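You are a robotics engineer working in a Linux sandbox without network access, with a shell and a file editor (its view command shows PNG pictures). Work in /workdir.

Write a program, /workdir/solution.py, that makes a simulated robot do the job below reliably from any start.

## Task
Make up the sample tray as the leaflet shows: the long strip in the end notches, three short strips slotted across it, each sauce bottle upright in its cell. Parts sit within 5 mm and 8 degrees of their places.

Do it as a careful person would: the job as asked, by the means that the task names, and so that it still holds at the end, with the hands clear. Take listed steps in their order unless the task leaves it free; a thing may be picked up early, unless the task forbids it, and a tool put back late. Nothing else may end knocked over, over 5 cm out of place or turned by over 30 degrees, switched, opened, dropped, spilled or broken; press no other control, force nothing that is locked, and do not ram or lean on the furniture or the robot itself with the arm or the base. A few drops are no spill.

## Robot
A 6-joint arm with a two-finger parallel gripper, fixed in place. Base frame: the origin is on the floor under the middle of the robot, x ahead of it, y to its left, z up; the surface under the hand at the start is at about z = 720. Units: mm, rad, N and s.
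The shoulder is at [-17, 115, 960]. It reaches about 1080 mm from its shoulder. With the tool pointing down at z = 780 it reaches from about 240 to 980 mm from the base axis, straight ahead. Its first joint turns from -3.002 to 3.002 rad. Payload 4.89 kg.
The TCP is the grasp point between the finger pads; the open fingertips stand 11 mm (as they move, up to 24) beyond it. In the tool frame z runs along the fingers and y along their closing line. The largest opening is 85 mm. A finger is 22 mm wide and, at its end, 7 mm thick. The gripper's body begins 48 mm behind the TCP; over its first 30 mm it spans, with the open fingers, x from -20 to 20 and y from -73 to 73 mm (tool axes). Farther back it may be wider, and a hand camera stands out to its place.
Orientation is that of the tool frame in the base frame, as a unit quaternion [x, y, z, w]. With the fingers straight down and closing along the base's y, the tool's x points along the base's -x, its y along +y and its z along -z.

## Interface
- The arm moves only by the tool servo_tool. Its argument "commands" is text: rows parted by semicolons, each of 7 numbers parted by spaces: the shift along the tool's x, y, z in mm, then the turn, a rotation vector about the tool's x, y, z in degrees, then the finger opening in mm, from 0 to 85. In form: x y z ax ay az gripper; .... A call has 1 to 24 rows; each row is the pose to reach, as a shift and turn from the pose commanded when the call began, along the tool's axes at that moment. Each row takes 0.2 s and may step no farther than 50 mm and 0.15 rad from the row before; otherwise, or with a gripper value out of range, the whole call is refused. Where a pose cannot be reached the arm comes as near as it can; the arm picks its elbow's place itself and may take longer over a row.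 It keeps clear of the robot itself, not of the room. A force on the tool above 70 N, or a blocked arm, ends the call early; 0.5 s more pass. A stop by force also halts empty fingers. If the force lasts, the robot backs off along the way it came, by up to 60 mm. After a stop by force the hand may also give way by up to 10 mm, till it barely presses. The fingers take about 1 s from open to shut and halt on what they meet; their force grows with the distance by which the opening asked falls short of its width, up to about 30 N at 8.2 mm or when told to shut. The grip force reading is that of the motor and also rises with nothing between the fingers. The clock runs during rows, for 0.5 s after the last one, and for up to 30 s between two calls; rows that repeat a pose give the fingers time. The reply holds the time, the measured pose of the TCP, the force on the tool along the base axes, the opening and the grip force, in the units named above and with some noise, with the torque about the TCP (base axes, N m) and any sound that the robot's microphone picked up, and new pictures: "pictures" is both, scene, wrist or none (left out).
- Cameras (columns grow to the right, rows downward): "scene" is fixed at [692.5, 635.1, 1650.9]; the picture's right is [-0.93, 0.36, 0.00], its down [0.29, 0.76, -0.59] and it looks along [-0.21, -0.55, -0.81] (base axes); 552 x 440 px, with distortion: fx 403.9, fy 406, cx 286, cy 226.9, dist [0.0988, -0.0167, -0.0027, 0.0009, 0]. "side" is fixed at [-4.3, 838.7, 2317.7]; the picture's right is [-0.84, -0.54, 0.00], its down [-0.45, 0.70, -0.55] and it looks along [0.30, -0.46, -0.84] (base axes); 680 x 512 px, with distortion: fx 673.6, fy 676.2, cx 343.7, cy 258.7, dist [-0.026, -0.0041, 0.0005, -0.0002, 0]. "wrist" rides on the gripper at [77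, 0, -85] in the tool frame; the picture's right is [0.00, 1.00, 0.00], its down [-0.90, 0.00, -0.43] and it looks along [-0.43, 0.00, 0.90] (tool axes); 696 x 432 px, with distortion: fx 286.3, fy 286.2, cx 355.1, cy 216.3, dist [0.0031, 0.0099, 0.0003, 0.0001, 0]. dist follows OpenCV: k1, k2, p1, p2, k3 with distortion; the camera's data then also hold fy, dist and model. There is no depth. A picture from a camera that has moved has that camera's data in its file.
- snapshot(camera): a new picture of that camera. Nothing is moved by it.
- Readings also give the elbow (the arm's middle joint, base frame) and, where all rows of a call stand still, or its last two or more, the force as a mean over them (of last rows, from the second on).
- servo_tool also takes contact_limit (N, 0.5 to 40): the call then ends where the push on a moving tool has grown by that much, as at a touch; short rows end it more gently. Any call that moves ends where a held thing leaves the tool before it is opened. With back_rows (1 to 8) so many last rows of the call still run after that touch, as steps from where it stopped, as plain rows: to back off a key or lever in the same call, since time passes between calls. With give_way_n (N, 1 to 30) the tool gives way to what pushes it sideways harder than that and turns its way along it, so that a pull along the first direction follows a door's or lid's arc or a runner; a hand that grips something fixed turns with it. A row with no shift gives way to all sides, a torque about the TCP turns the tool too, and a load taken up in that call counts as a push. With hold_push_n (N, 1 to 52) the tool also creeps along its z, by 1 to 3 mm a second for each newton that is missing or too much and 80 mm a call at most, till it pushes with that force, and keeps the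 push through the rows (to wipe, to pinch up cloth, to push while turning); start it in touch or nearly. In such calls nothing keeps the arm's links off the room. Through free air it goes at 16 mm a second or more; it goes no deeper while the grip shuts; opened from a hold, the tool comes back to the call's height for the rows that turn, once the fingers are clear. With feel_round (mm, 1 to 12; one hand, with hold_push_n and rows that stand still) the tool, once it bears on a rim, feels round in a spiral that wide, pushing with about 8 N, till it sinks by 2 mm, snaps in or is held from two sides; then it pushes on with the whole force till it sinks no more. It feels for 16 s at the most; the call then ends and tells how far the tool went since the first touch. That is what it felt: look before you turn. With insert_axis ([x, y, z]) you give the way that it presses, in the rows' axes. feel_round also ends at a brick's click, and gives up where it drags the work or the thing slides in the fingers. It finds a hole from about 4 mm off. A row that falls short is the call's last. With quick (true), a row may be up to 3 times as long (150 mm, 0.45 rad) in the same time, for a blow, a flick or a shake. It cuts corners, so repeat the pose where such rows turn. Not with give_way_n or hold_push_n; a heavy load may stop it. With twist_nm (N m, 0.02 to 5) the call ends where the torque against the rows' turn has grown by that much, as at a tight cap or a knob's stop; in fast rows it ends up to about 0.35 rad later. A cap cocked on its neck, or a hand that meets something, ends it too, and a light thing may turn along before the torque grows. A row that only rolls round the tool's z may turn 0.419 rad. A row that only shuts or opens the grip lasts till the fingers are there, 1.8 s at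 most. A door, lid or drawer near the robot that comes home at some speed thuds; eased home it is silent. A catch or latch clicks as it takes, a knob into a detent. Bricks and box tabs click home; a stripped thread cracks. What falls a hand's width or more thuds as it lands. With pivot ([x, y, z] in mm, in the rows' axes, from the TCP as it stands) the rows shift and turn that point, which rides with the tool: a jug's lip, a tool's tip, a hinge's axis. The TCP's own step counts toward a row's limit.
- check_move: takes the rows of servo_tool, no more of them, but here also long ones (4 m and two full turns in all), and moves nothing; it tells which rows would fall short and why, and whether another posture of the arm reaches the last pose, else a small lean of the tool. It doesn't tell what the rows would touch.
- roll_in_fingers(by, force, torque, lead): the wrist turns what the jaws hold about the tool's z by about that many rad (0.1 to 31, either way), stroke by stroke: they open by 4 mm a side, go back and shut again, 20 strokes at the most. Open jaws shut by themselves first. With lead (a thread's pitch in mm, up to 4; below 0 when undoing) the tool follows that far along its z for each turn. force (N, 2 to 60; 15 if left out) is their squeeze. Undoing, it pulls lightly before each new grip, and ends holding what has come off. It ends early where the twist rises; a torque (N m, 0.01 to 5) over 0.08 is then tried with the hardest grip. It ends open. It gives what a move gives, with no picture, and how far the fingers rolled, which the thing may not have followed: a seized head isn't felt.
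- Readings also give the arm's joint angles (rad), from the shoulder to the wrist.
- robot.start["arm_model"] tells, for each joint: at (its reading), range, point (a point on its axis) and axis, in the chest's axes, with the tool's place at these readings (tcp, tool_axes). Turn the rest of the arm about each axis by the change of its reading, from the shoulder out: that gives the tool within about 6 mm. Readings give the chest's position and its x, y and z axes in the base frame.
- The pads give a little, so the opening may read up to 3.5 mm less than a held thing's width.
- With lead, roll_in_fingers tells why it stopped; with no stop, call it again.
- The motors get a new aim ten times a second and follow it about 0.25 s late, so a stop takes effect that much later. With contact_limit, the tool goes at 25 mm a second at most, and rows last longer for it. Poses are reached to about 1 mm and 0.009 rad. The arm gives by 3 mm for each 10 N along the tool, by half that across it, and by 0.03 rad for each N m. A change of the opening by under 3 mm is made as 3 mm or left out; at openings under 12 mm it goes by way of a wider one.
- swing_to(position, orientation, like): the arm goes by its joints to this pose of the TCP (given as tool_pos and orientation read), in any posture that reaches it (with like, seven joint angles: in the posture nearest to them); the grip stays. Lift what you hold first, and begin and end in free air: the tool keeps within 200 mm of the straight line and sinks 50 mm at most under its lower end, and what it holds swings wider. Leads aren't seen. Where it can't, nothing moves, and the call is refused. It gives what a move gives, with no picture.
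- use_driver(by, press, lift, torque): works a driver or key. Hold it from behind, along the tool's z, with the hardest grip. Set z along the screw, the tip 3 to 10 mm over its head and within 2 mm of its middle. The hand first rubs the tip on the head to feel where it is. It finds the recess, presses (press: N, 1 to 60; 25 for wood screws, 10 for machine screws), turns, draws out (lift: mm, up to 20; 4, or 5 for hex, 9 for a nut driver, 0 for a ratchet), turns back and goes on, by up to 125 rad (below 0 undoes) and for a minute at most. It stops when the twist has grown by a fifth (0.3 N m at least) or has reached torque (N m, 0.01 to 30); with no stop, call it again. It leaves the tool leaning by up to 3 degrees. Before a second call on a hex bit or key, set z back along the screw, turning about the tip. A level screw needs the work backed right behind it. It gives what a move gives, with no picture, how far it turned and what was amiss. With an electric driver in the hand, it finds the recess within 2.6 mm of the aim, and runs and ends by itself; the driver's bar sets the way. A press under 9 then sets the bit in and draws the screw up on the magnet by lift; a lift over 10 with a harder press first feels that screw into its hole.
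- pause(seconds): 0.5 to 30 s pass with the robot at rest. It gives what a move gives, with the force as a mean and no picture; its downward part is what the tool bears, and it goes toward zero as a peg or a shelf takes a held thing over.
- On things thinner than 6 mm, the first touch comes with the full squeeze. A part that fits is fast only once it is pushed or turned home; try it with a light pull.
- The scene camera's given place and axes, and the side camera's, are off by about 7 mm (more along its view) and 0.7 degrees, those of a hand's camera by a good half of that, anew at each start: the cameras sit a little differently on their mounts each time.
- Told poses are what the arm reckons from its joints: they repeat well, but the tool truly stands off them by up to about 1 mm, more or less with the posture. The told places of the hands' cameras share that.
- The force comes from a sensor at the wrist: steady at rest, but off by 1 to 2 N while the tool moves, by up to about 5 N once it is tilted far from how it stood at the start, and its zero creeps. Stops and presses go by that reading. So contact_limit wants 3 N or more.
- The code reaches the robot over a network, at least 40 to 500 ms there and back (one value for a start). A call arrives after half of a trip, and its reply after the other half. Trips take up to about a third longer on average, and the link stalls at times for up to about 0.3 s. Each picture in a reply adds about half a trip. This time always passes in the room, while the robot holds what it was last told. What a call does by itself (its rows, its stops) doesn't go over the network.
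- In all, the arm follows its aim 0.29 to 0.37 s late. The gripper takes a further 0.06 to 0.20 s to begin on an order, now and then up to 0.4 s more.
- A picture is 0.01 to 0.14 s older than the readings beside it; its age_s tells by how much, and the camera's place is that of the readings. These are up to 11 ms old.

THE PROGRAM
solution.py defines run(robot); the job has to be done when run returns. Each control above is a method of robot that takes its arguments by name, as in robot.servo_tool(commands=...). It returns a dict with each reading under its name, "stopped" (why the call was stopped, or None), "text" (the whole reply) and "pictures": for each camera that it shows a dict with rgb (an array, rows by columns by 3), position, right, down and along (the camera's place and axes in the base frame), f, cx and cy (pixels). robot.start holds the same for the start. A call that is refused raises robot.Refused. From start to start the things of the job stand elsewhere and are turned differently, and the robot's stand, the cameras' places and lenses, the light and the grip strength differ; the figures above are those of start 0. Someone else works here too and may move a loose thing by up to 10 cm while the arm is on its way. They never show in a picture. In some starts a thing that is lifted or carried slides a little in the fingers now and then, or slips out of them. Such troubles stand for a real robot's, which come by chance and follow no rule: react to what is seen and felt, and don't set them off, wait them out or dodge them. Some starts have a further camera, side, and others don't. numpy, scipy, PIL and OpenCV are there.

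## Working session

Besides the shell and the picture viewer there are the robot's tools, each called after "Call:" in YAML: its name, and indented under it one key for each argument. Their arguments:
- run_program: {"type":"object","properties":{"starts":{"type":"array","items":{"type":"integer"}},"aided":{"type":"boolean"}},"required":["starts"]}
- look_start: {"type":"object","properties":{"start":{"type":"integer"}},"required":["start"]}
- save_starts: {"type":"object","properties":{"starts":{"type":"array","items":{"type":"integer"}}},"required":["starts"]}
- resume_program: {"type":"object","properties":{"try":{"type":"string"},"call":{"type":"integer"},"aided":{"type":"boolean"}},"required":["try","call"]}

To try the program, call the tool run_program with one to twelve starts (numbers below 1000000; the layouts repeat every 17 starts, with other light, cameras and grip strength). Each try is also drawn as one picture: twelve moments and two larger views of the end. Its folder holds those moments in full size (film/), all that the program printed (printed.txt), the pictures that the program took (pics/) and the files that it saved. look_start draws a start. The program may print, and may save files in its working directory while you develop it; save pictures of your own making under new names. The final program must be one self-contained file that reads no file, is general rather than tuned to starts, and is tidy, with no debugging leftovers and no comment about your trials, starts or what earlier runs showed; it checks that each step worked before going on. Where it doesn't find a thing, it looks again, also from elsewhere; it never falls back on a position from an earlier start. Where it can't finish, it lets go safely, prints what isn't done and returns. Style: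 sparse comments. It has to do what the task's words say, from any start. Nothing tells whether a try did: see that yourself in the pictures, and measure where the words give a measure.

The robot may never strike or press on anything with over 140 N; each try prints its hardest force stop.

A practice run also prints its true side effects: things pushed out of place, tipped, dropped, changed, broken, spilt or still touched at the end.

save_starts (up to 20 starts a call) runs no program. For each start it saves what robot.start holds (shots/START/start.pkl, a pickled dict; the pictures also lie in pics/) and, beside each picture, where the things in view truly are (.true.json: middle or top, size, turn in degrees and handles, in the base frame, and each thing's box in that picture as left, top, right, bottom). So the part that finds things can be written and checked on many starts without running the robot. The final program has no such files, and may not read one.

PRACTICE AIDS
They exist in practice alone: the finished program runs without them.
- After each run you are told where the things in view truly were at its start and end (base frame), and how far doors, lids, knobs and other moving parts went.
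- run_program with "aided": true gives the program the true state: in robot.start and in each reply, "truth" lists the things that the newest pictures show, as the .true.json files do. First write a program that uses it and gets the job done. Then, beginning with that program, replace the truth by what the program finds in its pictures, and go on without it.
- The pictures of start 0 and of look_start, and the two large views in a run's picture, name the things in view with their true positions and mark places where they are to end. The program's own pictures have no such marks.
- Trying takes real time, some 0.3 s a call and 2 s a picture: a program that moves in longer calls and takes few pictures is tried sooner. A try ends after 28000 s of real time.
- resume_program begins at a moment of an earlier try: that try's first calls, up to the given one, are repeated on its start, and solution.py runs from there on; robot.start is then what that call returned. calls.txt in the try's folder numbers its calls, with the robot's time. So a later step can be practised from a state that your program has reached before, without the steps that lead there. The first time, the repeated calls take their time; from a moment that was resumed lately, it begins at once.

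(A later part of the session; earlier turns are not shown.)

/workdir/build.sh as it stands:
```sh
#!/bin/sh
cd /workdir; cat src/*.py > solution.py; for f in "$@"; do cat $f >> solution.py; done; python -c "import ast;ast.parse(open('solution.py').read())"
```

Call:
run_program:
  starts: [703,704,705,706,707,708,710,712,713,714]

```text
start 703: the program ran to its end; ended at 550 s after 291 calls; force stops 0; side effects: none; picture: runs/037_start703/film.png
truly, at the start (base frame, mm): long divider strip middle [715.0, 367.0, 763.0], turned 0.0 degrees; short divider strip middle [685.0, 417.0, 763.0], turned 0.0 degrees; short divider strip middle [685.0, 467.0, 763.0], turned 0.0 degrees; short divider strip middle [685.0, 517.0, 763.0], turned 0.0 degrees; red sauce bottle middle [780.0, -79.0, 794.0], turned 71.0 degrees; yellow sauce bottle middle [620.0, -138.0, 794.0], turned -90.0 degrees; green sauce bottle middle [688.0, -379.0, 740.0], turned -180.0 degrees; white sauce bottle middle [713.0, -35.0, 794.0], turned 47.0 degrees; red sauce bottle middle [684.0, -212.0, 794.0], turned -69.0 degrees; yellow sauce bottle middle [646.0, -64.0, 794.0], turned -2.0 degrees; green sauce bottle middle [701.0, -126.0, 794.0], turned 74.0 degrees; white sauce bottle middle [599.0, 63.0, 794.0], turned -105.0 degrees; bottle work board middle [725.0, 132.0, 733.0], turned -90.0 degrees; white sample tray middle [750.0, 132.0, 753.0], turned -90.0 degrees
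truly, at the end (base frame, mm): long divider strip middle [749.0, 134.0, 765.0], turned 90.0 degrees; short divider strip middle [749.0, 87.0, 765.0], turned 0.0 degrees; short divider strip middle [749.0, 134.0, 765.0], turned 0.0 degrees; short divider strip middle [749.0, 181.0, 765.0], turned -1.0 degrees; red sauce bottle middle [773.0, 204.0, 798.0], turned 73.0 degrees; yellow sauce bottle middle [725.0, 110.0, 798.0], turned -90.0 degrees; green sauce bottle middle [726.0, 158.0, 798.0], turned -100.0 degrees; white sauce bottle middle [725.0, 204.0, 798.0], turned 46.0 degrees; red sauce bottle middle [724.0, 63.0, 798.0], turned -71.0 degrees; yellow sauce bottle middle [773.0, 157.0, 798.0], turned -2.0 degrees; green sauce bottle middle [772.0, 110.0, 798.0], turned 75.0 degrees; white sauce bottle middle [773.0, 63.0, 798.0], turned -105.0 degrees; white sample tray middle [749.0, 133.0, 753.0], turned -90.0 degrees; bottle work board middle [725.0, 132.0, 733.0], turned -90.0 degrees; sample tray leaflet middle [1056.0, 67.0, 853.0], turned -74.0 degrees; rubber ball middle [810.0, -218.0, 754.0], turned -90.0 degrees
truly, parts that move: lid left corner tab turns from 85 (shut) to 0 (open) degrees: -0 at the start, -0 to -0 on the way, -0 at the end; lid left corner tab turns from 85 (shut) to 0 (open) degrees: -0 at the start, -0 to -0 on the way, -0 at the end; lid left corner tab turns from 85 (shut) to 0 (open) degrees: -0.1 at the start, -0.1 to -0.1 on the way, -0.1 at the end
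The tray is made up.

start 704: the program ran to its end; ended at 610 s after 312 calls; force stops 0; side effects: none; picture: runs/037_start704/film.png
truly, at the start (base frame, mm): long divider strip middle [765.0, 417.0, 763.0], turned 0.0 degrees; short divider strip middle [735.0, 467.0, 763.0], turned 0.0 degrees; short divider strip middle [735.0, 517.0, 763.0], turned 0.0 degrees; short divider strip middle [735.0, 567.0, 763.0], turned 0.0 degrees; red sauce bottle middle [840.0, -8.0, 794.0], turned -90.0 degrees; yellow sauce bottle middle [636.0, -86.0, 794.0], turned -26.0 degrees; green sauce bottle middle [647.0, -216.0, 794.0], turned 33.0 degrees; white sauce bottle middle [638.0, 14.0, 794.0], turned 104.0 degrees; red sauce bottle middle [784.0, -308.0, 740.0], turned -3.0 degrees; yellow sauce bottle middle [840.0, -88.0, 794.0], turned -90.0 degrees; green sauce bottle middle [713.0, -112.0, 794.0], turned 82.0 degrees; white sauce bottle middle [702.0, 61.0, 794.0], turned 83.0 degrees; rubber ball middle [860.0, -168.0, 754.0], turned -90.0 degrees
truly, at the end (base frame, mm): long divider strip middle [799.0, 182.0, 765.0], turned 90.0 degrees; short divider strip middle [800.0, 135.0, 765.0], turned 0.0 degrees; short divider strip middle [799.0, 182.0, 765.0], turned 0.0 degrees; short divider strip middle [799.0, 229.0, 765.0], turned 0.0 degrees; red sauce bottle middle [822.0, 253.0, 798.0], turned -90.0 degrees; yellow sauce bottle middle [823.0, 206.0, 798.0], turned -25.0 degrees; green sauce bottle middle [775.0, 206.0, 798.0], turned 33.0 degrees; white sauce bottle middle [776.0, 252.0, 798.0], turned 104.0 degrees; red sauce bottle middle [776.0, 112.0, 798.0], turned 63.0 degrees; yellow sauce bottle middle [776.0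, 159.0, 798.0], turned 157.0 degrees; green sauce bottle middle [823.0, 159.0, 798.0], turned 81.0 degrees; white sauce bottle middle [823.0, 112.0, 798.0], turned 81.0 degrees; white sample tray middle [800.0, 182.0, 753.0], turned -90.0 degrees; bottle work board middle [775.0, 182.0, 733.0], turned -90.0 degrees; rubber ball middle [860.0, -168.0, 754.0], turned -90.0 degrees; sample tray leaflet middle [1154.0, 314.0, 853.0], turned -77.0 degrees
truly, parts that move: lid left corner tab turns from 85 (shut) to 0 (open) degrees: -0 at the start, -0 to -0 on the way, -0 at the end; lid left corner tab turns from 85 (shut) to 0 (open) degrees: -0 at the start, -0 to -0 on the way, -0 at the end; lid left corner tab turns from 85 (shut) to 0 (open) degrees: -0 at the start, -0 to -0 on the way, -0 at the end
Trying again: stopped in row 6: the held thing left the tool; the commanded pose is now the measured one
The tray is made up.

start 705: the program ran to its end; ended at 475 s after 233 calls; force stops 0; side effects: none; picture: runs/037_start705/film.png
truly, at the start (base frame, mm): long divider strip middle [715.0, 367.0, 763.0], turned 0.0 degrees; short divider strip middle [685.0, 417.0, 763.0], turned 0.0 degrees; short divider strip middle [685.0, 467.0, 763.0], turned 0.0 degrees; short divider strip middle [685.0, 517.0, 763.0], turned 0.0 degrees; red sauce bottle middle [705.0, -61.0, 794.0], turned -23.0 degrees; yellow sauce bottle middle [620.0, -138.0, 794.0], turned -90.0 degrees; green sauce bottle middle [646.0, -246.0, 794.0], turned -132.0 degrees; white sauce bottle middle [641.0, 88.0, 794.0], turned 6.0 degrees; red sauce bottle middle [675.0, -317.0, 782.0], turned 122.0 degrees; yellow sauce bottle middle [781.0, -146.0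, 794.0], turned 96.0 degrees; green sauce bottle middle [716.0, -188.0, 794.0], turned -61.0 degrees; white sauce bottle middle [795.0, -6.0, 794.0], turned -134.0 degrees
truly, at the end (base frame, mm): long divider strip middle [750.0, 132.0, 765.0], turned 90.0 degrees; short divider strip middle [750.0, 85.0, 765.0], turned 1.0 degrees; short divider strip middle [751.0, 132.0, 765.0], turned 0.0 degrees; short divider strip middle [751.0, 179.0, 765.0], turned 1.0 degrees; red sauce bottle middle [773.0, 202.0, 798.0], turned -21.0 degrees; yellow sauce bottle middle [727.0, 108.0, 798.0], turned -90.0 degrees; green sauce bottle middle [726.0, 155.0, 798.0], turned -133.0 degrees; white sauce bottle middle [774.0, 61.0, 798.0], turned 7.0 degrees; red sauce bottle middle [727.0, 61.0, 798.0], turned 122.0 degrees; yellow sauce bottle middle [774.0, 155.0, 798.0], turned 97.0 degrees; green sauce bottle middle [773.0, 108.0, 798.0], turned -62.0 degrees; white sauce bottle middle [727.0, 203.0, 798.0], turned -134.0 degrees; white sample tray middle [750.0, 132.0, 753.0], turned -90.0 degrees; bottle work board middle [725.0, 132.0, 733.0], turned -90.0 degrees; sample tray leaflet middle [1037.0, 208.0, 853.0], turned -101.0 degrees; rubber ball middle [810.0, -218.0, 754.0], turned -90.0 degrees
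truly, parts that move: lid left corner tab turns from 85 (shut) to 0 (open) degrees: -0 at the start, -0 to -0 on the way, -0 at the end
The tray is made up.

start 706: the program ran to its end; ended at 705 s after 355 calls; force stops 0; side effects: none; picture: runs/037_start706/film.png
truly, at the start (base frame, mm): long divider strip middle [615.0, 367.0, 763.0], turned 0.0 degrees; short divider strip middle [585.0, 417.0, 763.0], turned 0.0 degrees; short divider strip middle [585.0, 467.0, 763.0], turned 0.0 degrees; short divider strip middle [585.0, 517.0, 763.0], turned 0.0 degrees; red sauce bottle middle [495.0, 141.0, 794.0], turned 91.0 degrees; yellow sauce bottle middle [488.0, -147.0, 794.0], turned 8.0 degrees; green sauce bottle middle [554.0, -227.0, 794.0], turned -115.0 degrees; white sauce bottle middle [504.0, 71.0, 794.0], turned -164.0 degrees; red sauce bottle middle [644.0, -246.0, 794.0], turned -19.0 degrees; yellow sauce bottle middle [706.0, -52.0, 794.0], turned 30.0 degrees; green sauce bottle middle [591.0, -122.0, 794.0], turned -166.0 degrees; white sauce bottle middle [557.0, -358.0, 740.0], turned 4.0 degrees; bottle work board middle [625.0, 132.0, 733.0], turned -90.0 degrees; white sample tray middle [650.0, 132.0, 753.0], turned -90.0 degrees
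truly, at the end (base frame, mm): long divider strip middle [651.0, 133.0, 765.0], turned 90.0 degrees; short divider strip middle [651.0, 86.0, 765.0], turned -1.0 degrees; short divider strip middle [651.0, 133.0, 765.0], turned 0.0 degrees; short divider strip middle [651.0, 180.0, 765.0], turned 0.0 degrees; red sauce bottle middle [674.0, 203.0, 798.0], turned 91.0 degrees; yellow sauce bottle middle [629.0, 109.0, 798.0], turned 23.0 degrees; green sauce bottle middle [627.0, 156.0, 798.0], turned -113.0 degrees; white sauce bottle middle [674.0, 61.0, 798.0], turned -165.0 degrees; red sauce bottle middle [627.0, 62.0, 798.0], turned -16.0 degrees; yellow sauce bottle middle [674.0, 157.0, 798.0], turned 29.0 degrees; green sauce bottle middle [674.0, 109.0, 798.0], turned -166.0 degrees; white sauce bottle middle [627.0, 204.0, 798.0], turned 151.0 degrees; white sample tray middle [651.0, 133.0, 753.0], turned -90.0 degrees; bottle work board middle [625.0, 132.0, 733.0], turned -90.0 degrees; rubber ball middle [710.0, -218.0, 754.0], turned -90.0 degrees; sample tray leaflet middle [1006.0, 169.0, 853.0], turned -80.0 degrees
truly, parts that move: lid left corner tab turns from 85 (shut) to 0 (open) degrees: -0 at the start, -0 to -0 on the way, -0 at the end; lid left corner tab turns from 85 (shut) to 0 (open) degrees: -0 at the start, -0 to -0 on the way, -0 at the end
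Trying again: stopped in row 6: the held thing left the tool; the commanded pose is now the measured one
Trying again: the hand did not get there
The tray is made up.

start 707: the program ran to its end; ended at 420 s after 230 calls; force stops 0; side effects: none; picture: runs/037_start707/film.png
truly, at the start (base frame, mm): long divider strip middle [715.0, 367.0, 763.0], turned 0.0 degrees; short divider strip middle [685.0, 417.0, 763.0], turned 0.0 degrees; short divider strip middle [685.0, 467.0, 763.0], turned 0.0 degrees; short divider strip middle [685.0, 517.0, 763.0], turned 0.0 degrees; red sauce bottle middle [790.0, -58.0, 794.0], turned -90.0 degrees; yellow sauce bottle middle [698.0, -66.0, 794.0], turned -171.0 degrees; green sauce bottle middle [611.0, -283.0, 794.0], turned -52.0 degrees; white sauce bottle middle [715.0, -1.0, 794.0], turned 0.0 degrees; red sauce bottle middle [714.0, -202.0, 794.0], turned -32.0 degrees; yellow sauce bottle middle [790.0, -138.0, 794.0], turned -90.0 degrees; green sauce bottle middle [705.0, -138.0, 794.0], turned -90.0 degrees; white sauce bottle middle [641.0, 62.0, 794.0], turned -11.0 degrees; rubber ball middle [810.0, -218.0, 754.0], turned -90.0 degrees
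truly, at the end (base frame, mm): long divider strip middle [751.0, 132.0, 765.0], turned 90.0 degrees; short divider strip middle [751.0, 85.0, 765.0], turned 0.0 degrees; short divider strip middle [751.0, 132.0, 765.0], turned -1.0 degrees; short divider strip middle [751.0, 179.0, 765.0], turned 0.0 degrees; red sauce bottle middle [775.0, 203.0, 798.0], turned -90.0 degrees; yellow sauce bottle middle [774.0, 155.0, 798.0], turned -169.0 degrees; green sauce bottle middle [728.0, 156.0, 798.0], turned -52.0 degrees; white sauce bottle middle [727.0, 203.0, 798.0], turned 0.0 degrees; red sauce bottle middle [726.0, 62.0, 798.0], turned -33.0 degrees; yellow sauce bottle middle [727.0, 108.0, 798.0], turned -90.0 degrees; green sauce bottle middle [774.0, 108.0, 798.0], turned -90.0 degrees; white sauce bottle middle [774.0, 61.0, 798.0], turned -13.0 degrees; white sample tray middle [751.0, 132.0, 753.0], turned -90.0 degrees; bottle work board middle [725.0, 132.0, 733.0], turned -90.0 degrees; rubber ball middle [810.0, -218.0, 754.0], turned -90.0 degrees; sample tray leaflet middle [1120.0, 93.0, 853.0], turned -70.0 degrees
truly, parts that move: lid left corner tab turns from 85 (shut) to 0 (open) degrees: -0 at the start, -0 to -0 on the way, -0 at the end; lid left corner tab turns from 85 (shut) to 0 (open) degrees: -0 at the start, -0 to -0 on the way, -0 at the end; lid left corner tab turns from 85 (shut) to 0 (open) degrees: -0 at the start, -0 to -0 on the way, -0 at the end
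The tray is made up.

start 708: the program ran to its end; ended at 499 s after 229 calls; force stops 0; side effects: none; picture: runs/037_start708/film.png
truly, at the start (base frame, mm): long divider strip middle [615.0, 417.0, 763.0], turned 0.0 degrees; short divider strip middle [585.0, 467.0, 763.0], turned 0.0 degrees; short divider strip middle [585.0, 517.0, 763.0], turned 0.0 degrees; short divider strip middle [585.0, 567.0, 763.0], turned 0.0 degrees; red sauce bottle middle [546.0, 55.0, 794.0], turned -137.0 degrees; yellow sauce bottle middle [477.0, -60.0, 794.0], turned -32.0 degrees; green sauce bottle middle [514.0, -218.0, 794.0], turned -81.0 degrees; white sauce bottle middle [526.0, 140.0, 794.0], turned 76.0 degrees; red sauce bottle middle [634.0, -213.0, 794.0], turned -17.0 degrees; yellow sauce bottle middle [690.0, -88.0, 794.0], turned -90.0 degrees; green sauce bottle middle [632.0, -77.0, 794.0], turned -1.0 degrees; white sauce bottle middle [668.0, 14.0, 794.0], turned 98.0 degrees; white sample tray middle [650.0, 182.0, 753.0], turned -90.0 degrees; bottle work board middle [625.0, 182.0, 733.0], turned -90.0 degrees; rubber ball middle [710.0, -168.0, 754.0], turned -90.0 degrees
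truly, at the end (base frame, mm): long divider strip middle [651.0, 182.0, 765.0], turned 90.0 degrees; short divider strip middle [651.0, 135.0, 765.0], turned 0.0 degrees; short divider strip middle [651.0, 182.0, 765.0], turned 1.0 degrees; short divider strip middle [651.0, 229.0, 765.0], turned 0.0 degrees; red sauce bottle middle [674.0, 252.0, 798.0], turned -136.0 degrees; yellow sauce bottle middle [626.0, 158.0, 798.0], turned -32.0 degrees; green sauce bottle middle [626.0, 206.0, 798.0], turned -80.0 degrees; white sauce bottle middle [674.0, 111.0, 798.0], turned 76.0 degrees; red sauce bottle middle [626.0, 112.0, 798.0], turned -16.0 degrees; yellow sauce bottle middle [674.0, 205.0, 798.0], turned -90.0 degrees; green sauce bottle middle [673.0, 158.0, 798.0], turned -1.0 degrees; white sauce bottle middle [627.0, 252.0, 798.0], turned 99.0 degrees; white sample tray middle [651.0, 182.0, 753.0], turned -90.0 degrees; bottle work board middle [625.0, 182.0, 733.0], turned -90.0 degrees; rubber ball middle [710.0, -168.0, 754.0], turned -90.0 degrees; sample tray leaflet middle [1007.0, 90.0, 853.0], turned -71.0 degrees
truly, parts that move: lid left corner tab turns from 85 (shut) to 0 (open) degrees: -0 at the start, -0 to -0 on the way, -0 at the end; lid left corner tab turns from 85 (shut) to 0 (open) degrees: -0 at the start, -0 to -0 on the way, -0 at the end; lid left corner tab turns from 85 (shut) to 0 (open) degrees: -0.1 at the start, -0.1 to -0.1 on the way, -0.1 at the end
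The tray is made up.

start 710: the program ran to its end; ended at 589 s after 277 calls; force stops 0; side effects: none; picture: runs/037_start710/film.png
truly, at the start (base frame, mm): long divider strip middle [665.0, 417.0, 763.0], turned 0.0 degrees; short divider strip middle [635.0, 467.0, 763.0], turned 0.0 degrees; short divider strip middle [635.0, 517.0, 763.0], turned 0.0 degrees; short divider strip middle [635.0, 567.0, 763.0], turned 0.0 degrees; red sauce bottle middle [740.0, -8.0, 794.0], turned -90.0 degrees; yellow sauce bottle middle [530.0, -79.0, 794.0], turned -75.0 degrees; green sauce bottle middle [577.0, -231.0, 794.0], turned -30.0 degrees; white sauce bottle middle [655.0, -8.0, 794.0], turned -90.0 degrees; red sauce bottle middle [688.0, -324.0, 740.0], turned -1.0 degrees; yellow sauce bottle middle [740.0, -88.0, 794.0], turned -90.0 degrees; green sauce bottle middle [636.0, -86.0, 794.0], turned 75.0 degrees; white sauce bottle middle [568.0, 75.0, 794.0], turned 18.0 degrees; rubber ball middle [760.0, -168.0, 754.0], turned -90.0 degrees
truly, at the end (base frame, mm): long divider strip middle [701.0, 181.0, 765.0], turned 90.0 degrees; short divider strip middle [700.0, 135.0, 765.0], turned 1.0 degrees; short divider strip middle [701.0, 182.0, 765.0], turned -1.0 degrees; short divider strip middle [700.0, 229.0, 765.0], turned 0.0 degrees; red sauce bottle middle [724.0, 252.0, 798.0], turned -90.0 degrees; yellow sauce bottle middle [677.0, 159.0, 798.0], turned -75.0 degrees; green sauce bottle middle [676.0, 206.0, 798.0], turned -30.0 degrees; white sauce bottle middle [676.0, 252.0, 798.0], turned -90.0 degrees; red sauce bottle middle [676.0, 111.0, 798.0], turned 45.0 degrees; yellow sauce bottle middle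 [724.0, 205.0, 798.0], turned -90.0 degrees; green sauce bottle middle [724.0, 158.0, 798.0], turned 75.0 degrees; white sauce bottle middle [724.0, 111.0, 798.0], turned 16.0 degrees; white sample tray middle [700.0, 182.0, 753.0], turned -90.0 degrees; bottle work board middle [675.0, 182.0, 733.0], turned -90.0 degrees; sample tray leaflet middle [998.0, 65.0, 853.0], turned -102.0 degrees; rubber ball middle [760.0, -168.0, 754.0], turned -90.0 degrees
truly, parts that move: lid left corner tab turns from 85 (shut) to 0 (open) degrees: -0 at the start, -0 to -0 on the way, -0 at the end; lid left corner tab turns from 85 (shut) to 0 (open) degrees: -0 at the start, -0 to -0 on the way, -0 at the end
The tray is made up.

start 712: the program ran to its end; ended at 618 s after 291 calls; force stops 0; side effects: none; picture: runs/037_start712/film.png
truly, at the start (base frame, mm): long divider strip middle [765.0, -175.0, 763.0], turned -45.0 degrees; short divider strip middle [779.0, -119.0, 763.0], turned -45.0 degrees; short divider strip middle [815.0, -83.0, 763.0], turned -45.0 degrees; short divider strip middle [850.0, -48.0, 763.0], turned -45.0 degrees; red sauce bottle middle [515.0, -260.0, 794.0], turned 46.0 degrees; yellow sauce bottle middle [341.0, -465.0, 794.0], turned -135.0 degrees; green sauce bottle middle [258.0, -525.0, 794.0], turned -29.0 degrees; white sauce bottle middle [456.0, -347.0, 794.0], turned 27.0 degrees; red sauce bottle middle [230.0, -674.0, 740.0], turned 137.0 degrees; yellow sauce bottle middle [544.0, -489.0, 794.0], turned 123.0 degrees; green sauce bottle middle [453.0, -485.0, 794.0], turned -47.0 degrees; white sauce bottle middle [583.0, -214.0, 794.0], turned 101.0 degrees; rubber ball middle [419.0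, -656.0, 754.0], turned -135.0 degrees
truly, at the end (base frame, mm): long divider strip middle [624.0, -367.0, 765.0], turned 45.0 degrees; short divider strip middle [590.0, -400.0, 765.0], turned -45.0 degrees; short divider strip middle [624.0, -366.0, 765.0], turned -45.0 degrees; short divider strip middle [658.0, -334.0, 765.0], turned -45.0 degrees; red sauce bottle middle [690.0, -333.0, 798.0], turned 60.0 degrees; yellow sauce bottle middle [590.0, -366.0, 798.0], turned -135.0 degrees; green sauce bottle middle [624.0, -332.0, 798.0], turned -29.0 degrees; white sauce bottle middle [657.0, -299.0, 798.0], turned 12.0 degrees; red sauce bottle middle [557.0, -399.0, 798.0], turned 29.0 degrees; yellow sauce bottle middle [656.0, -366.0, 798.0], turned 122.0 degrees; green sauce bottle middle [624.0, -399.0, 798.0], turned -47.0 degrees; white sauce bottle middle [591.0, -433.0, 798.0], turned 101.0 degrees; white sample tray middle [624.0, -366.0, 753.0], turned -135.0 degrees; bottle work board middle [606.0, -349.0, 733.0], turned -135.0 degrees; sample tray leaflet middle [818.0, -648.0, 853.0], turned -115.0 degrees; rubber ball middle [419.0, -656.0, 754.0], turned -135.0 degrees
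truly, parts that move: lid left corner tab turns from 85 (shut) to 0 (open) degrees: -0 at the start, -0 to -0 on the way, -0 at the end; lid left corner tab turns from 85 (shut) to 0 (open) degrees: -0 at the start, -0 to -0 on the way, -0 at the end; lid left corner tab turns from 85 (shut) to 0 (open) degrees: -0 at the start, -0 to -0 on the way, -0 at the end
Trying again: stopped in row 3: the held thing left the tool; the commanded pose is now the measured one
Trying again: the white bottle slipped out
The tray is made up.

start 713: the program ran to its end; ended at 509 s after 262 calls; force stops 0; side effects: none; picture: runs/037_start713/film.png
truly, at the start (base frame, mm): long divider strip middle [715.0, 367.0, 763.0], turned 0.0 degrees; short divider strip middle [685.0, 417.0, 763.0], turned 0.0 degrees; short divider strip middle [685.0, 467.0, 763.0], turned 0.0 degrees; short divider strip middle [685.0, 517.0, 763.0], turned 0.0 degrees; red sauce bottle middle [790.0, -58.0, 794.0], turned -90.0 degrees; yellow sauce bottle middle [614.0, -125.0, 794.0], turned -173.0 degrees; green sauce bottle middle [607.0, -252.0, 794.0], turned 151.0 degrees; white sauce bottle middle [614.0, -61.0, 794.0], turned 18.0 degrees; red sauce bottle middle [683.0, -239.0, 794.0], turned 77.0 degrees; yellow sauce bottle middle [790.0, -138.0, 794.0], turned -90.0 degrees; green sauce bottle middle [705.0, -138.0, 794.0], turned -90.0 degrees; white sauce bottle middle [631.0, 67.0, 794.0], turned 9.0 degrees; bottle work board middle [725.0, 132.0, 733.0], turned -90.0 degrees; white sample tray middle [750.0, 132.0, 753.0], turned -90.0 degrees; rubber ball middle [810.0, -218.0, 754.0], turned -90.0 degrees
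truly, at the end (base frame, mm): long divider strip middle [749.0, 134.0, 765.0], turned -90.0 degrees; short divider strip middle [749.0, 87.0, 765.0], turned -1.0 degrees; short divider strip middle [749.0, 134.0, 765.0], turned -1.0 degrees; short divider strip middle [749.0, 181.0, 765.0], turned -1.0 degrees; red sauce bottle middle [772.0, 204.0, 798.0], turned -90.0 degrees; yellow sauce bottle middle [725.0, 110.0, 798.0], turned -172.0 degrees; green sauce bottle middle [724.0, 157.0, 798.0], turned 151.0 degrees; white sauce bottle middle [725.0, 204.0, 798.0], turned 16.0 degrees; red sauce bottle middle [725.0, 63.0, 798.0], turned 75.0 degrees; yellow sauce bottle middle [772.0, 156.0, 798.0], turned -57.0 degrees; green sauce bottle middle [771.0, 109.0, 798.0], turned -91.0 degrees; white sauce bottle middle [772.0, 63.0, 798.0], turned 11.0 degrees; white sample tray middle [749.0, 133.0, 753.0], turned -90.0 degrees; bottle work board middle [725.0, 132.0, 733.0], turned -90.0 degrees; rubber ball middle [810.0, -218.0, 754.0], turned -90.0 degrees; sample tray leaflet middle [1076.0, 198.0, 853.0], turned -108.0 degrees
truly, parts that move: lid left corner tab turns from 85 (shut) to 0 (open) degrees: -0 at the start, -0 to -0 on the way, -0 at the end; lid left corner tab turns from 85 (shut) to 0 (open) degrees: -0 at the start, -0 to -0 on the way, -0 at the end
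Trying again: stopped in row 2: the held thing left the tool; the commanded pose is now the measured one
Trying again: stopped in row 3: the held thing left the tool; the commanded pose is now the measured one
The tray is made up.

start 714: the program ran to its end; ended at 1319 s after 571 calls; force stops 0; side effects: sauce red b on the floor; picture: runs/037_start714/film.png
truly, at the start (base frame, mm): long divider strip middle [565.0, 317.0, 763.0], turned 0.0 degrees; short divider strip middle [535.0, 367.0, 763.0], turned 0.0 degrees; short divider strip middle [535.0, 417.0, 763.0], turned 0.0 degrees; short divider strip middle [535.0, 467.0, 763.0], turned 0.0 degrees; red sauce bottle middle [446.0, 40.0, 794.0], turned 114.0 degrees; yellow sauce bottle middle [502.0, -177.0, 794.0], turned -17.0 degrees; green sauce bottle middle [603.0, -425.0, 740.0], turned -179.0 degrees; white sauce bottle middle [647.0, -102.0, 794.0], turned -38.0 degrees; red sauce bottle middle [562.0, -422.0, 740.0], turned -177.0 degrees; yellow sauce bottle middle [640.0, -188.0, 794.0], turned -90.0 degrees; green sauce bottle middle [573.0, -196.0, 794.0], turned 32.0 degrees; white sauce bottle middle [450.0, 125.0, 794.0], turned -85.0 degrees; rubber ball middle [660.0, -268.0, 754.0], turned -90.0 degrees; white sample tray middle [600.0, 82.0, 753.0], turned -90.0 degrees; bottle work board middle [575.0, 82.0, 733.0], turned -90.0 degrees
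truly, at the end (base frame, mm): long divider strip middle [599.0, 83.0, 765.0], turned 91.0 degrees; short divider strip middle [600.0, 37.0, 765.0], turned 1.0 degrees; short divider strip middle [599.0, 83.0, 765.0], turned 1.0 degrees; short divider strip middle [599.0, 130.0, 765.0], turned 1.0 degrees; red sauce bottle middle [622.0, 154.0, 798.0], turned 114.0 degrees; yellow sauce bottle middle [575.0, 60.0, 798.0], turned -15.0 degrees; green sauce bottle middle [575.0, 107.0, 798.0], turned -20.0 degrees; white sauce bottle middle [575.0, 154.0, 798.0], turned -39.0 degrees; red sauce bottle middle [21.0, -285.0, 20.0], turned 137.0 degrees; yellow sauce bottle middle [622.0, 108.0, 798.0], turned -90.0 degrees; green sauce bottle middle [622.0, 61.0, 798.0], turned 33.0 degrees; white sauce bottle middle [623.0, 13.0, 798.0], turned -82.0 degrees; white sample tray middle [600.0, 83.0, 753.0], turned -89.0 degrees; bottle work board middle [575.0, 82.0, 733.0], turned -90.0 degrees; sample tray leaflet middle [939.0, 46.0, 853.0], turned -85.0 degrees
truly, parts that move: lid left corner tab turns from 85 (shut) to 0 (open) degrees: -0 at the start, -0 to -0 on the way, -0 at the end; lid left corner tab turns from 85 (shut) to 0 (open) degrees: -0 at the start, -0 to -0 on the way, -0 at the end; lid left corner tab turns from 85 (shut) to 0 (open) degrees: -0 at the start, -0 to -0 on the way, -0 at the end; lid left corner tab turns from 85 (shut) to 0 (open) degrees: -0.1 at the start, -0.1 to -0.1 on the way, -0.1 at the end; lid left corner tab turns from 85 (shut) to 0 (open) degrees: -0.1 at the start, -0.1 to -0.1 on the way, -0.1 at the end; lid front flap turns from 74 (shut) to 0 (open) degrees: 16.5 at the start, 16.5 to 16.5 on the way, 16.5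 at the end; lid front flap turns from 74 (shut) to 0 (open) degrees: 9.6 at the start, 9.6 to 9.6 on the way, 9.6 at the end; lid left corner tab turns from 85 (shut) to 0 (open) degrees: 0 at the start, 0 to 0 on the way, 0 at the end
Trying again: stopped in row 6: the held thing left the tool; the commanded pose is now the measured one
Trying again: stopped in row 7: the held thing left the tool; the commanded pose is now the measured one
Trying again: stopped in row 8: the held thing left the tool; the commanded pose is now the measured one
Trying again: stopped in row 5: the held thing left the tool; the commanded pose is now the measured one
Trying again: no red bottle is to be seen
Trying again: no red bottle is to be seen
Trying again: no red bottle is to be seen
Trying again: no red bottle is to be seen
Trying again: no red bottle is to be seen
Trying again: no red bottle is to be seen
Trying again: the fingers missed the red bottle
Trying again: no red bottle is to be seen
Trying again: no red bottle is to be seen
Trying again: no red bottle is to be seen
Trying again: no red bottle is to be seen
Trying again: no red bottle is to be seen
Trying again: no red bottle is to be seen
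Trying again: no red bottle is to be seen
Trying again: no red bottle is to be seen
Trying again: no red bottle is to be seen
Trying again: no red bottle is to be seen
Trying again: no red bottle is to be seen
Trying again: no red bottle is to be seen
Trying again: no red bottle is to be seen
Trying again: no red bottle is to be seen
Trying again: no red bottle is to be seen
Trying again: no red bottle is to be seen
Trying again: no red bottle is to be seen
Trying again: no red bottle is to be seen
Trying again: no red bottle is to be seen
Trying again: no red bottle is to be seen
Trying again: no red bottle is to be seen
Trying again: no red bottle is to be seen
Trying again: no red bottle is to be seen
Not in the tray: red bottle
```

```bash
cd /workdir; ls; ls runs | tail -5; ls runs/037_start714; cp solution.py /tmp/sol_final.py; ./build.sh; cmp solution.py /tmp/sol_final.py && echo same; wc -l solution.py; cat runs/037_start714/printed.txt | tail -40
```

```text
boards.pkl
build.sh
cal0.py
calls.py
core.py
dev.py
drop1.py
drop2.py
e1.py
e2.py
e3.py
e4.py
ed.py
lg.sh
lg2.sh
lg3.sh
lg4.sh
lib0.py
lib1.py
m1.py
m2.py
m3.py
mock.py
moved.py
p7.py
p8.py
pics
res.py
runs
shots
solution.py
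src
src_v13
src_v14
src_v20
src_v24
src_v30
src_v34
start0
summ.py
t1.py
t10.py
t11.py
t12.py
t13.py
t14.py
t15.py
t16.py
t17.py
t18.py
t19.py
t2.py
t20.py
t21.py
t22.py
t23.py
t24.py
t25.py
t26.py
t27.py
t28.py
t29.py
t3.py
t30.py
t31.py
t32.py
t33.py
t34.py
t35.py
t36.py
t37.py
t38.py
t39.py
t4.py
t40.py
t41.py
t42.py
t43.py
t44.py
t45.py
t46.py
t47.py
t48.py
t5.py
t6.py
t7.py
t8.py
t9.py
tail.py
vis0.py
x2.npy
037_start708
037_start710
037_start712
037_start713
037_start714
calls.txt
film
film.png
pics
printed.txt
solution.py
same
1549 solution.py
Trying again: stopped in row 6: the held thing left the tool; the commanded pose is now the measured one
Trying again: stopped in row 7: the held thing left the tool; the commanded pose is now the measured one
Trying again: stopped in row 8: the held thing left the tool; the commanded pose is now the measured one
Trying again: stopped in row 5: the held thing left the tool; the commanded pose is now the measured one
Trying again: no red bottle is to be seen
Trying again: no red bottle is to be seen
Trying again: no red bottle is to be seen
Trying again: no red bottle is to be seen
Trying again: no red bottle is to be seen
Trying again: no red bottle is to be seen
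Trying again: the fingers missed the red bottle
Trying again: no red bottle is to be seen
Trying again: no red bottle is to be seen
Trying again: no red bottle is to be seen
Trying again: no red bottle is to be seen
Trying again: no red bottle is to be seen
Trying again: no red bottle is to be seen
Trying again: no red bottle is to be seen
Trying again: no red bottle is to be seen
Trying again: no red bottle is to be seen
Trying again: no red bottle is to be seen
Trying again: no red bottle is to be seen
Trying again: no red bottle is to be seen
Trying again: no red bottle is to be seen
Trying again: no red bottle is to be seen
Trying again: no red bottle is to be seen
Trying again: no red bottle is to be seen
Trying again: no red bottle is to be seen
Trying again: no red bottle is to be seen
Trying again: no red bottle is to be seen
Trying again: no red bottle is to be seen
Trying again: no red bottle is to be seen
Trying again: no red bottle is to be seen
Trying again: no red bottle is to be seen
Not in the tray: red bottle
```

View /workdir/runs/037_start714/film.png

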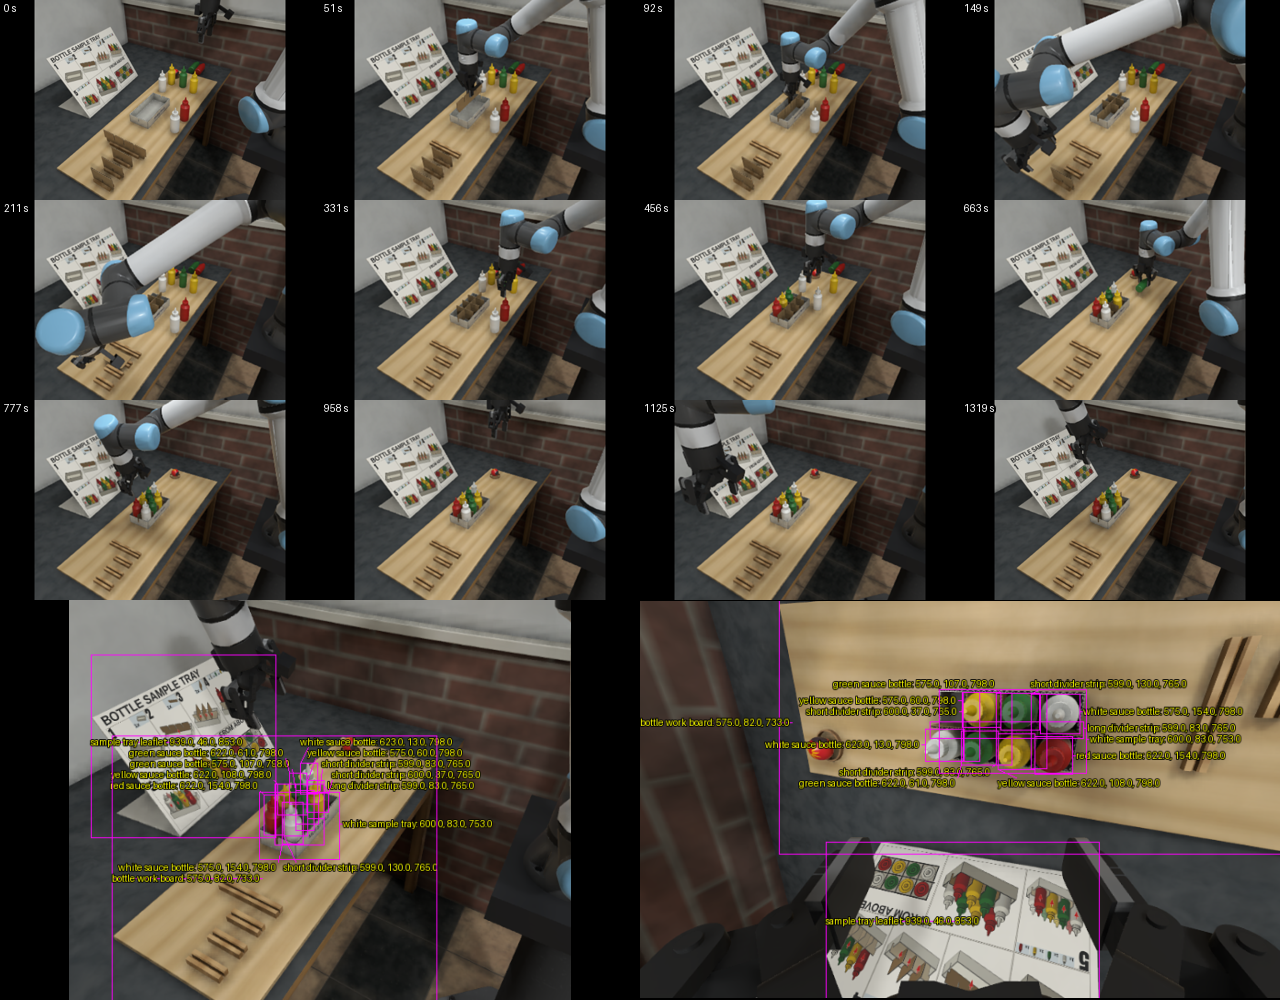

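```bash
cd /workdir; cat runs/037_start714/printed.txt | head -20; wc -l runs/037_start714/calls.txt; grep -n -i -E "left the tool|thud|sound|heard" runs/037_start714/calls.txt | cut -c1-300 | head -30; ls runs/037_start714/film; ls runs/037_start714/pics | grep png | wc -l; cat calls.py; head -5 runs/037_start714/calls.txt | cut -c1-300
```

```text
Trying again: stopped in row 6: the held thing left the tool; the commanded pose is now the measured one
Trying again: stopped in row 7: the held thing left the tool; the commanded pose is now the measured one
Trying again: stopped in row 8: the held thing left the tool; the commanded pose is now the measured one
Trying again: stopped in row 5: the held thing left the tool; the commanded pose is now the measured one
Trying again: no red bottle is to be seen
Trying again: no red bottle is to be seen
Trying again: no red bottle is to be seen
Trying again: no red bottle is to be seen
Trying again: no red bottle is to be seen
Trying again: no red bottle is to be seen
Trying again: the fingers missed the red bottle
Trying again: no red bottle is to be seen
Trying again: no red bottle is to be seen
Trying again: no red bottle is to be seen
Trying again: no red bottle is to be seen
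Trying again: no red bottle is to be seen
Trying again: no red bottle is to be seen
Trying again: no red bottle is to be seen
Trying again: no red bottle is to be seen
Trying again: no red bottle is to be seen
571 runs/037_start714/calls.txt
00_0s.png
01_51s.png
02_92s.png
03_149s.png
04_211s.png
05_331s.png
06_456s.png
07_663s.png
08_777s.png
09_958s.png
10_1125s.png
11_1319s.png
317
from dev import *
D=pickle.load(open(f'runs/{sys.argv[1]}/rec.pkl','rb')); R=D['rec']; B=inverse(D['board'])
for i in range(int(sys.argv[2]),int(sys.argv[3])):
    tag,k,o=R[i]; T=toolpose(o)
    print(i,tag[-14:],apply(B,T[:3,3]).round(1),'z',(B[:3,:3]@T[:3,2]).round(2),'x',(B[:3,:3]@T[:3,0]).round(1),'g',o['finger_gap'],o['grip_force'],o['force'],o['torque'],(o['stopped'] or '')[8:40])
1 2.8 s servo_tool
2 4.5 s servo_tool
3 6.4 s servo_tool
4 8.3 s servo_tool
5 10.0 s servo_tool
```

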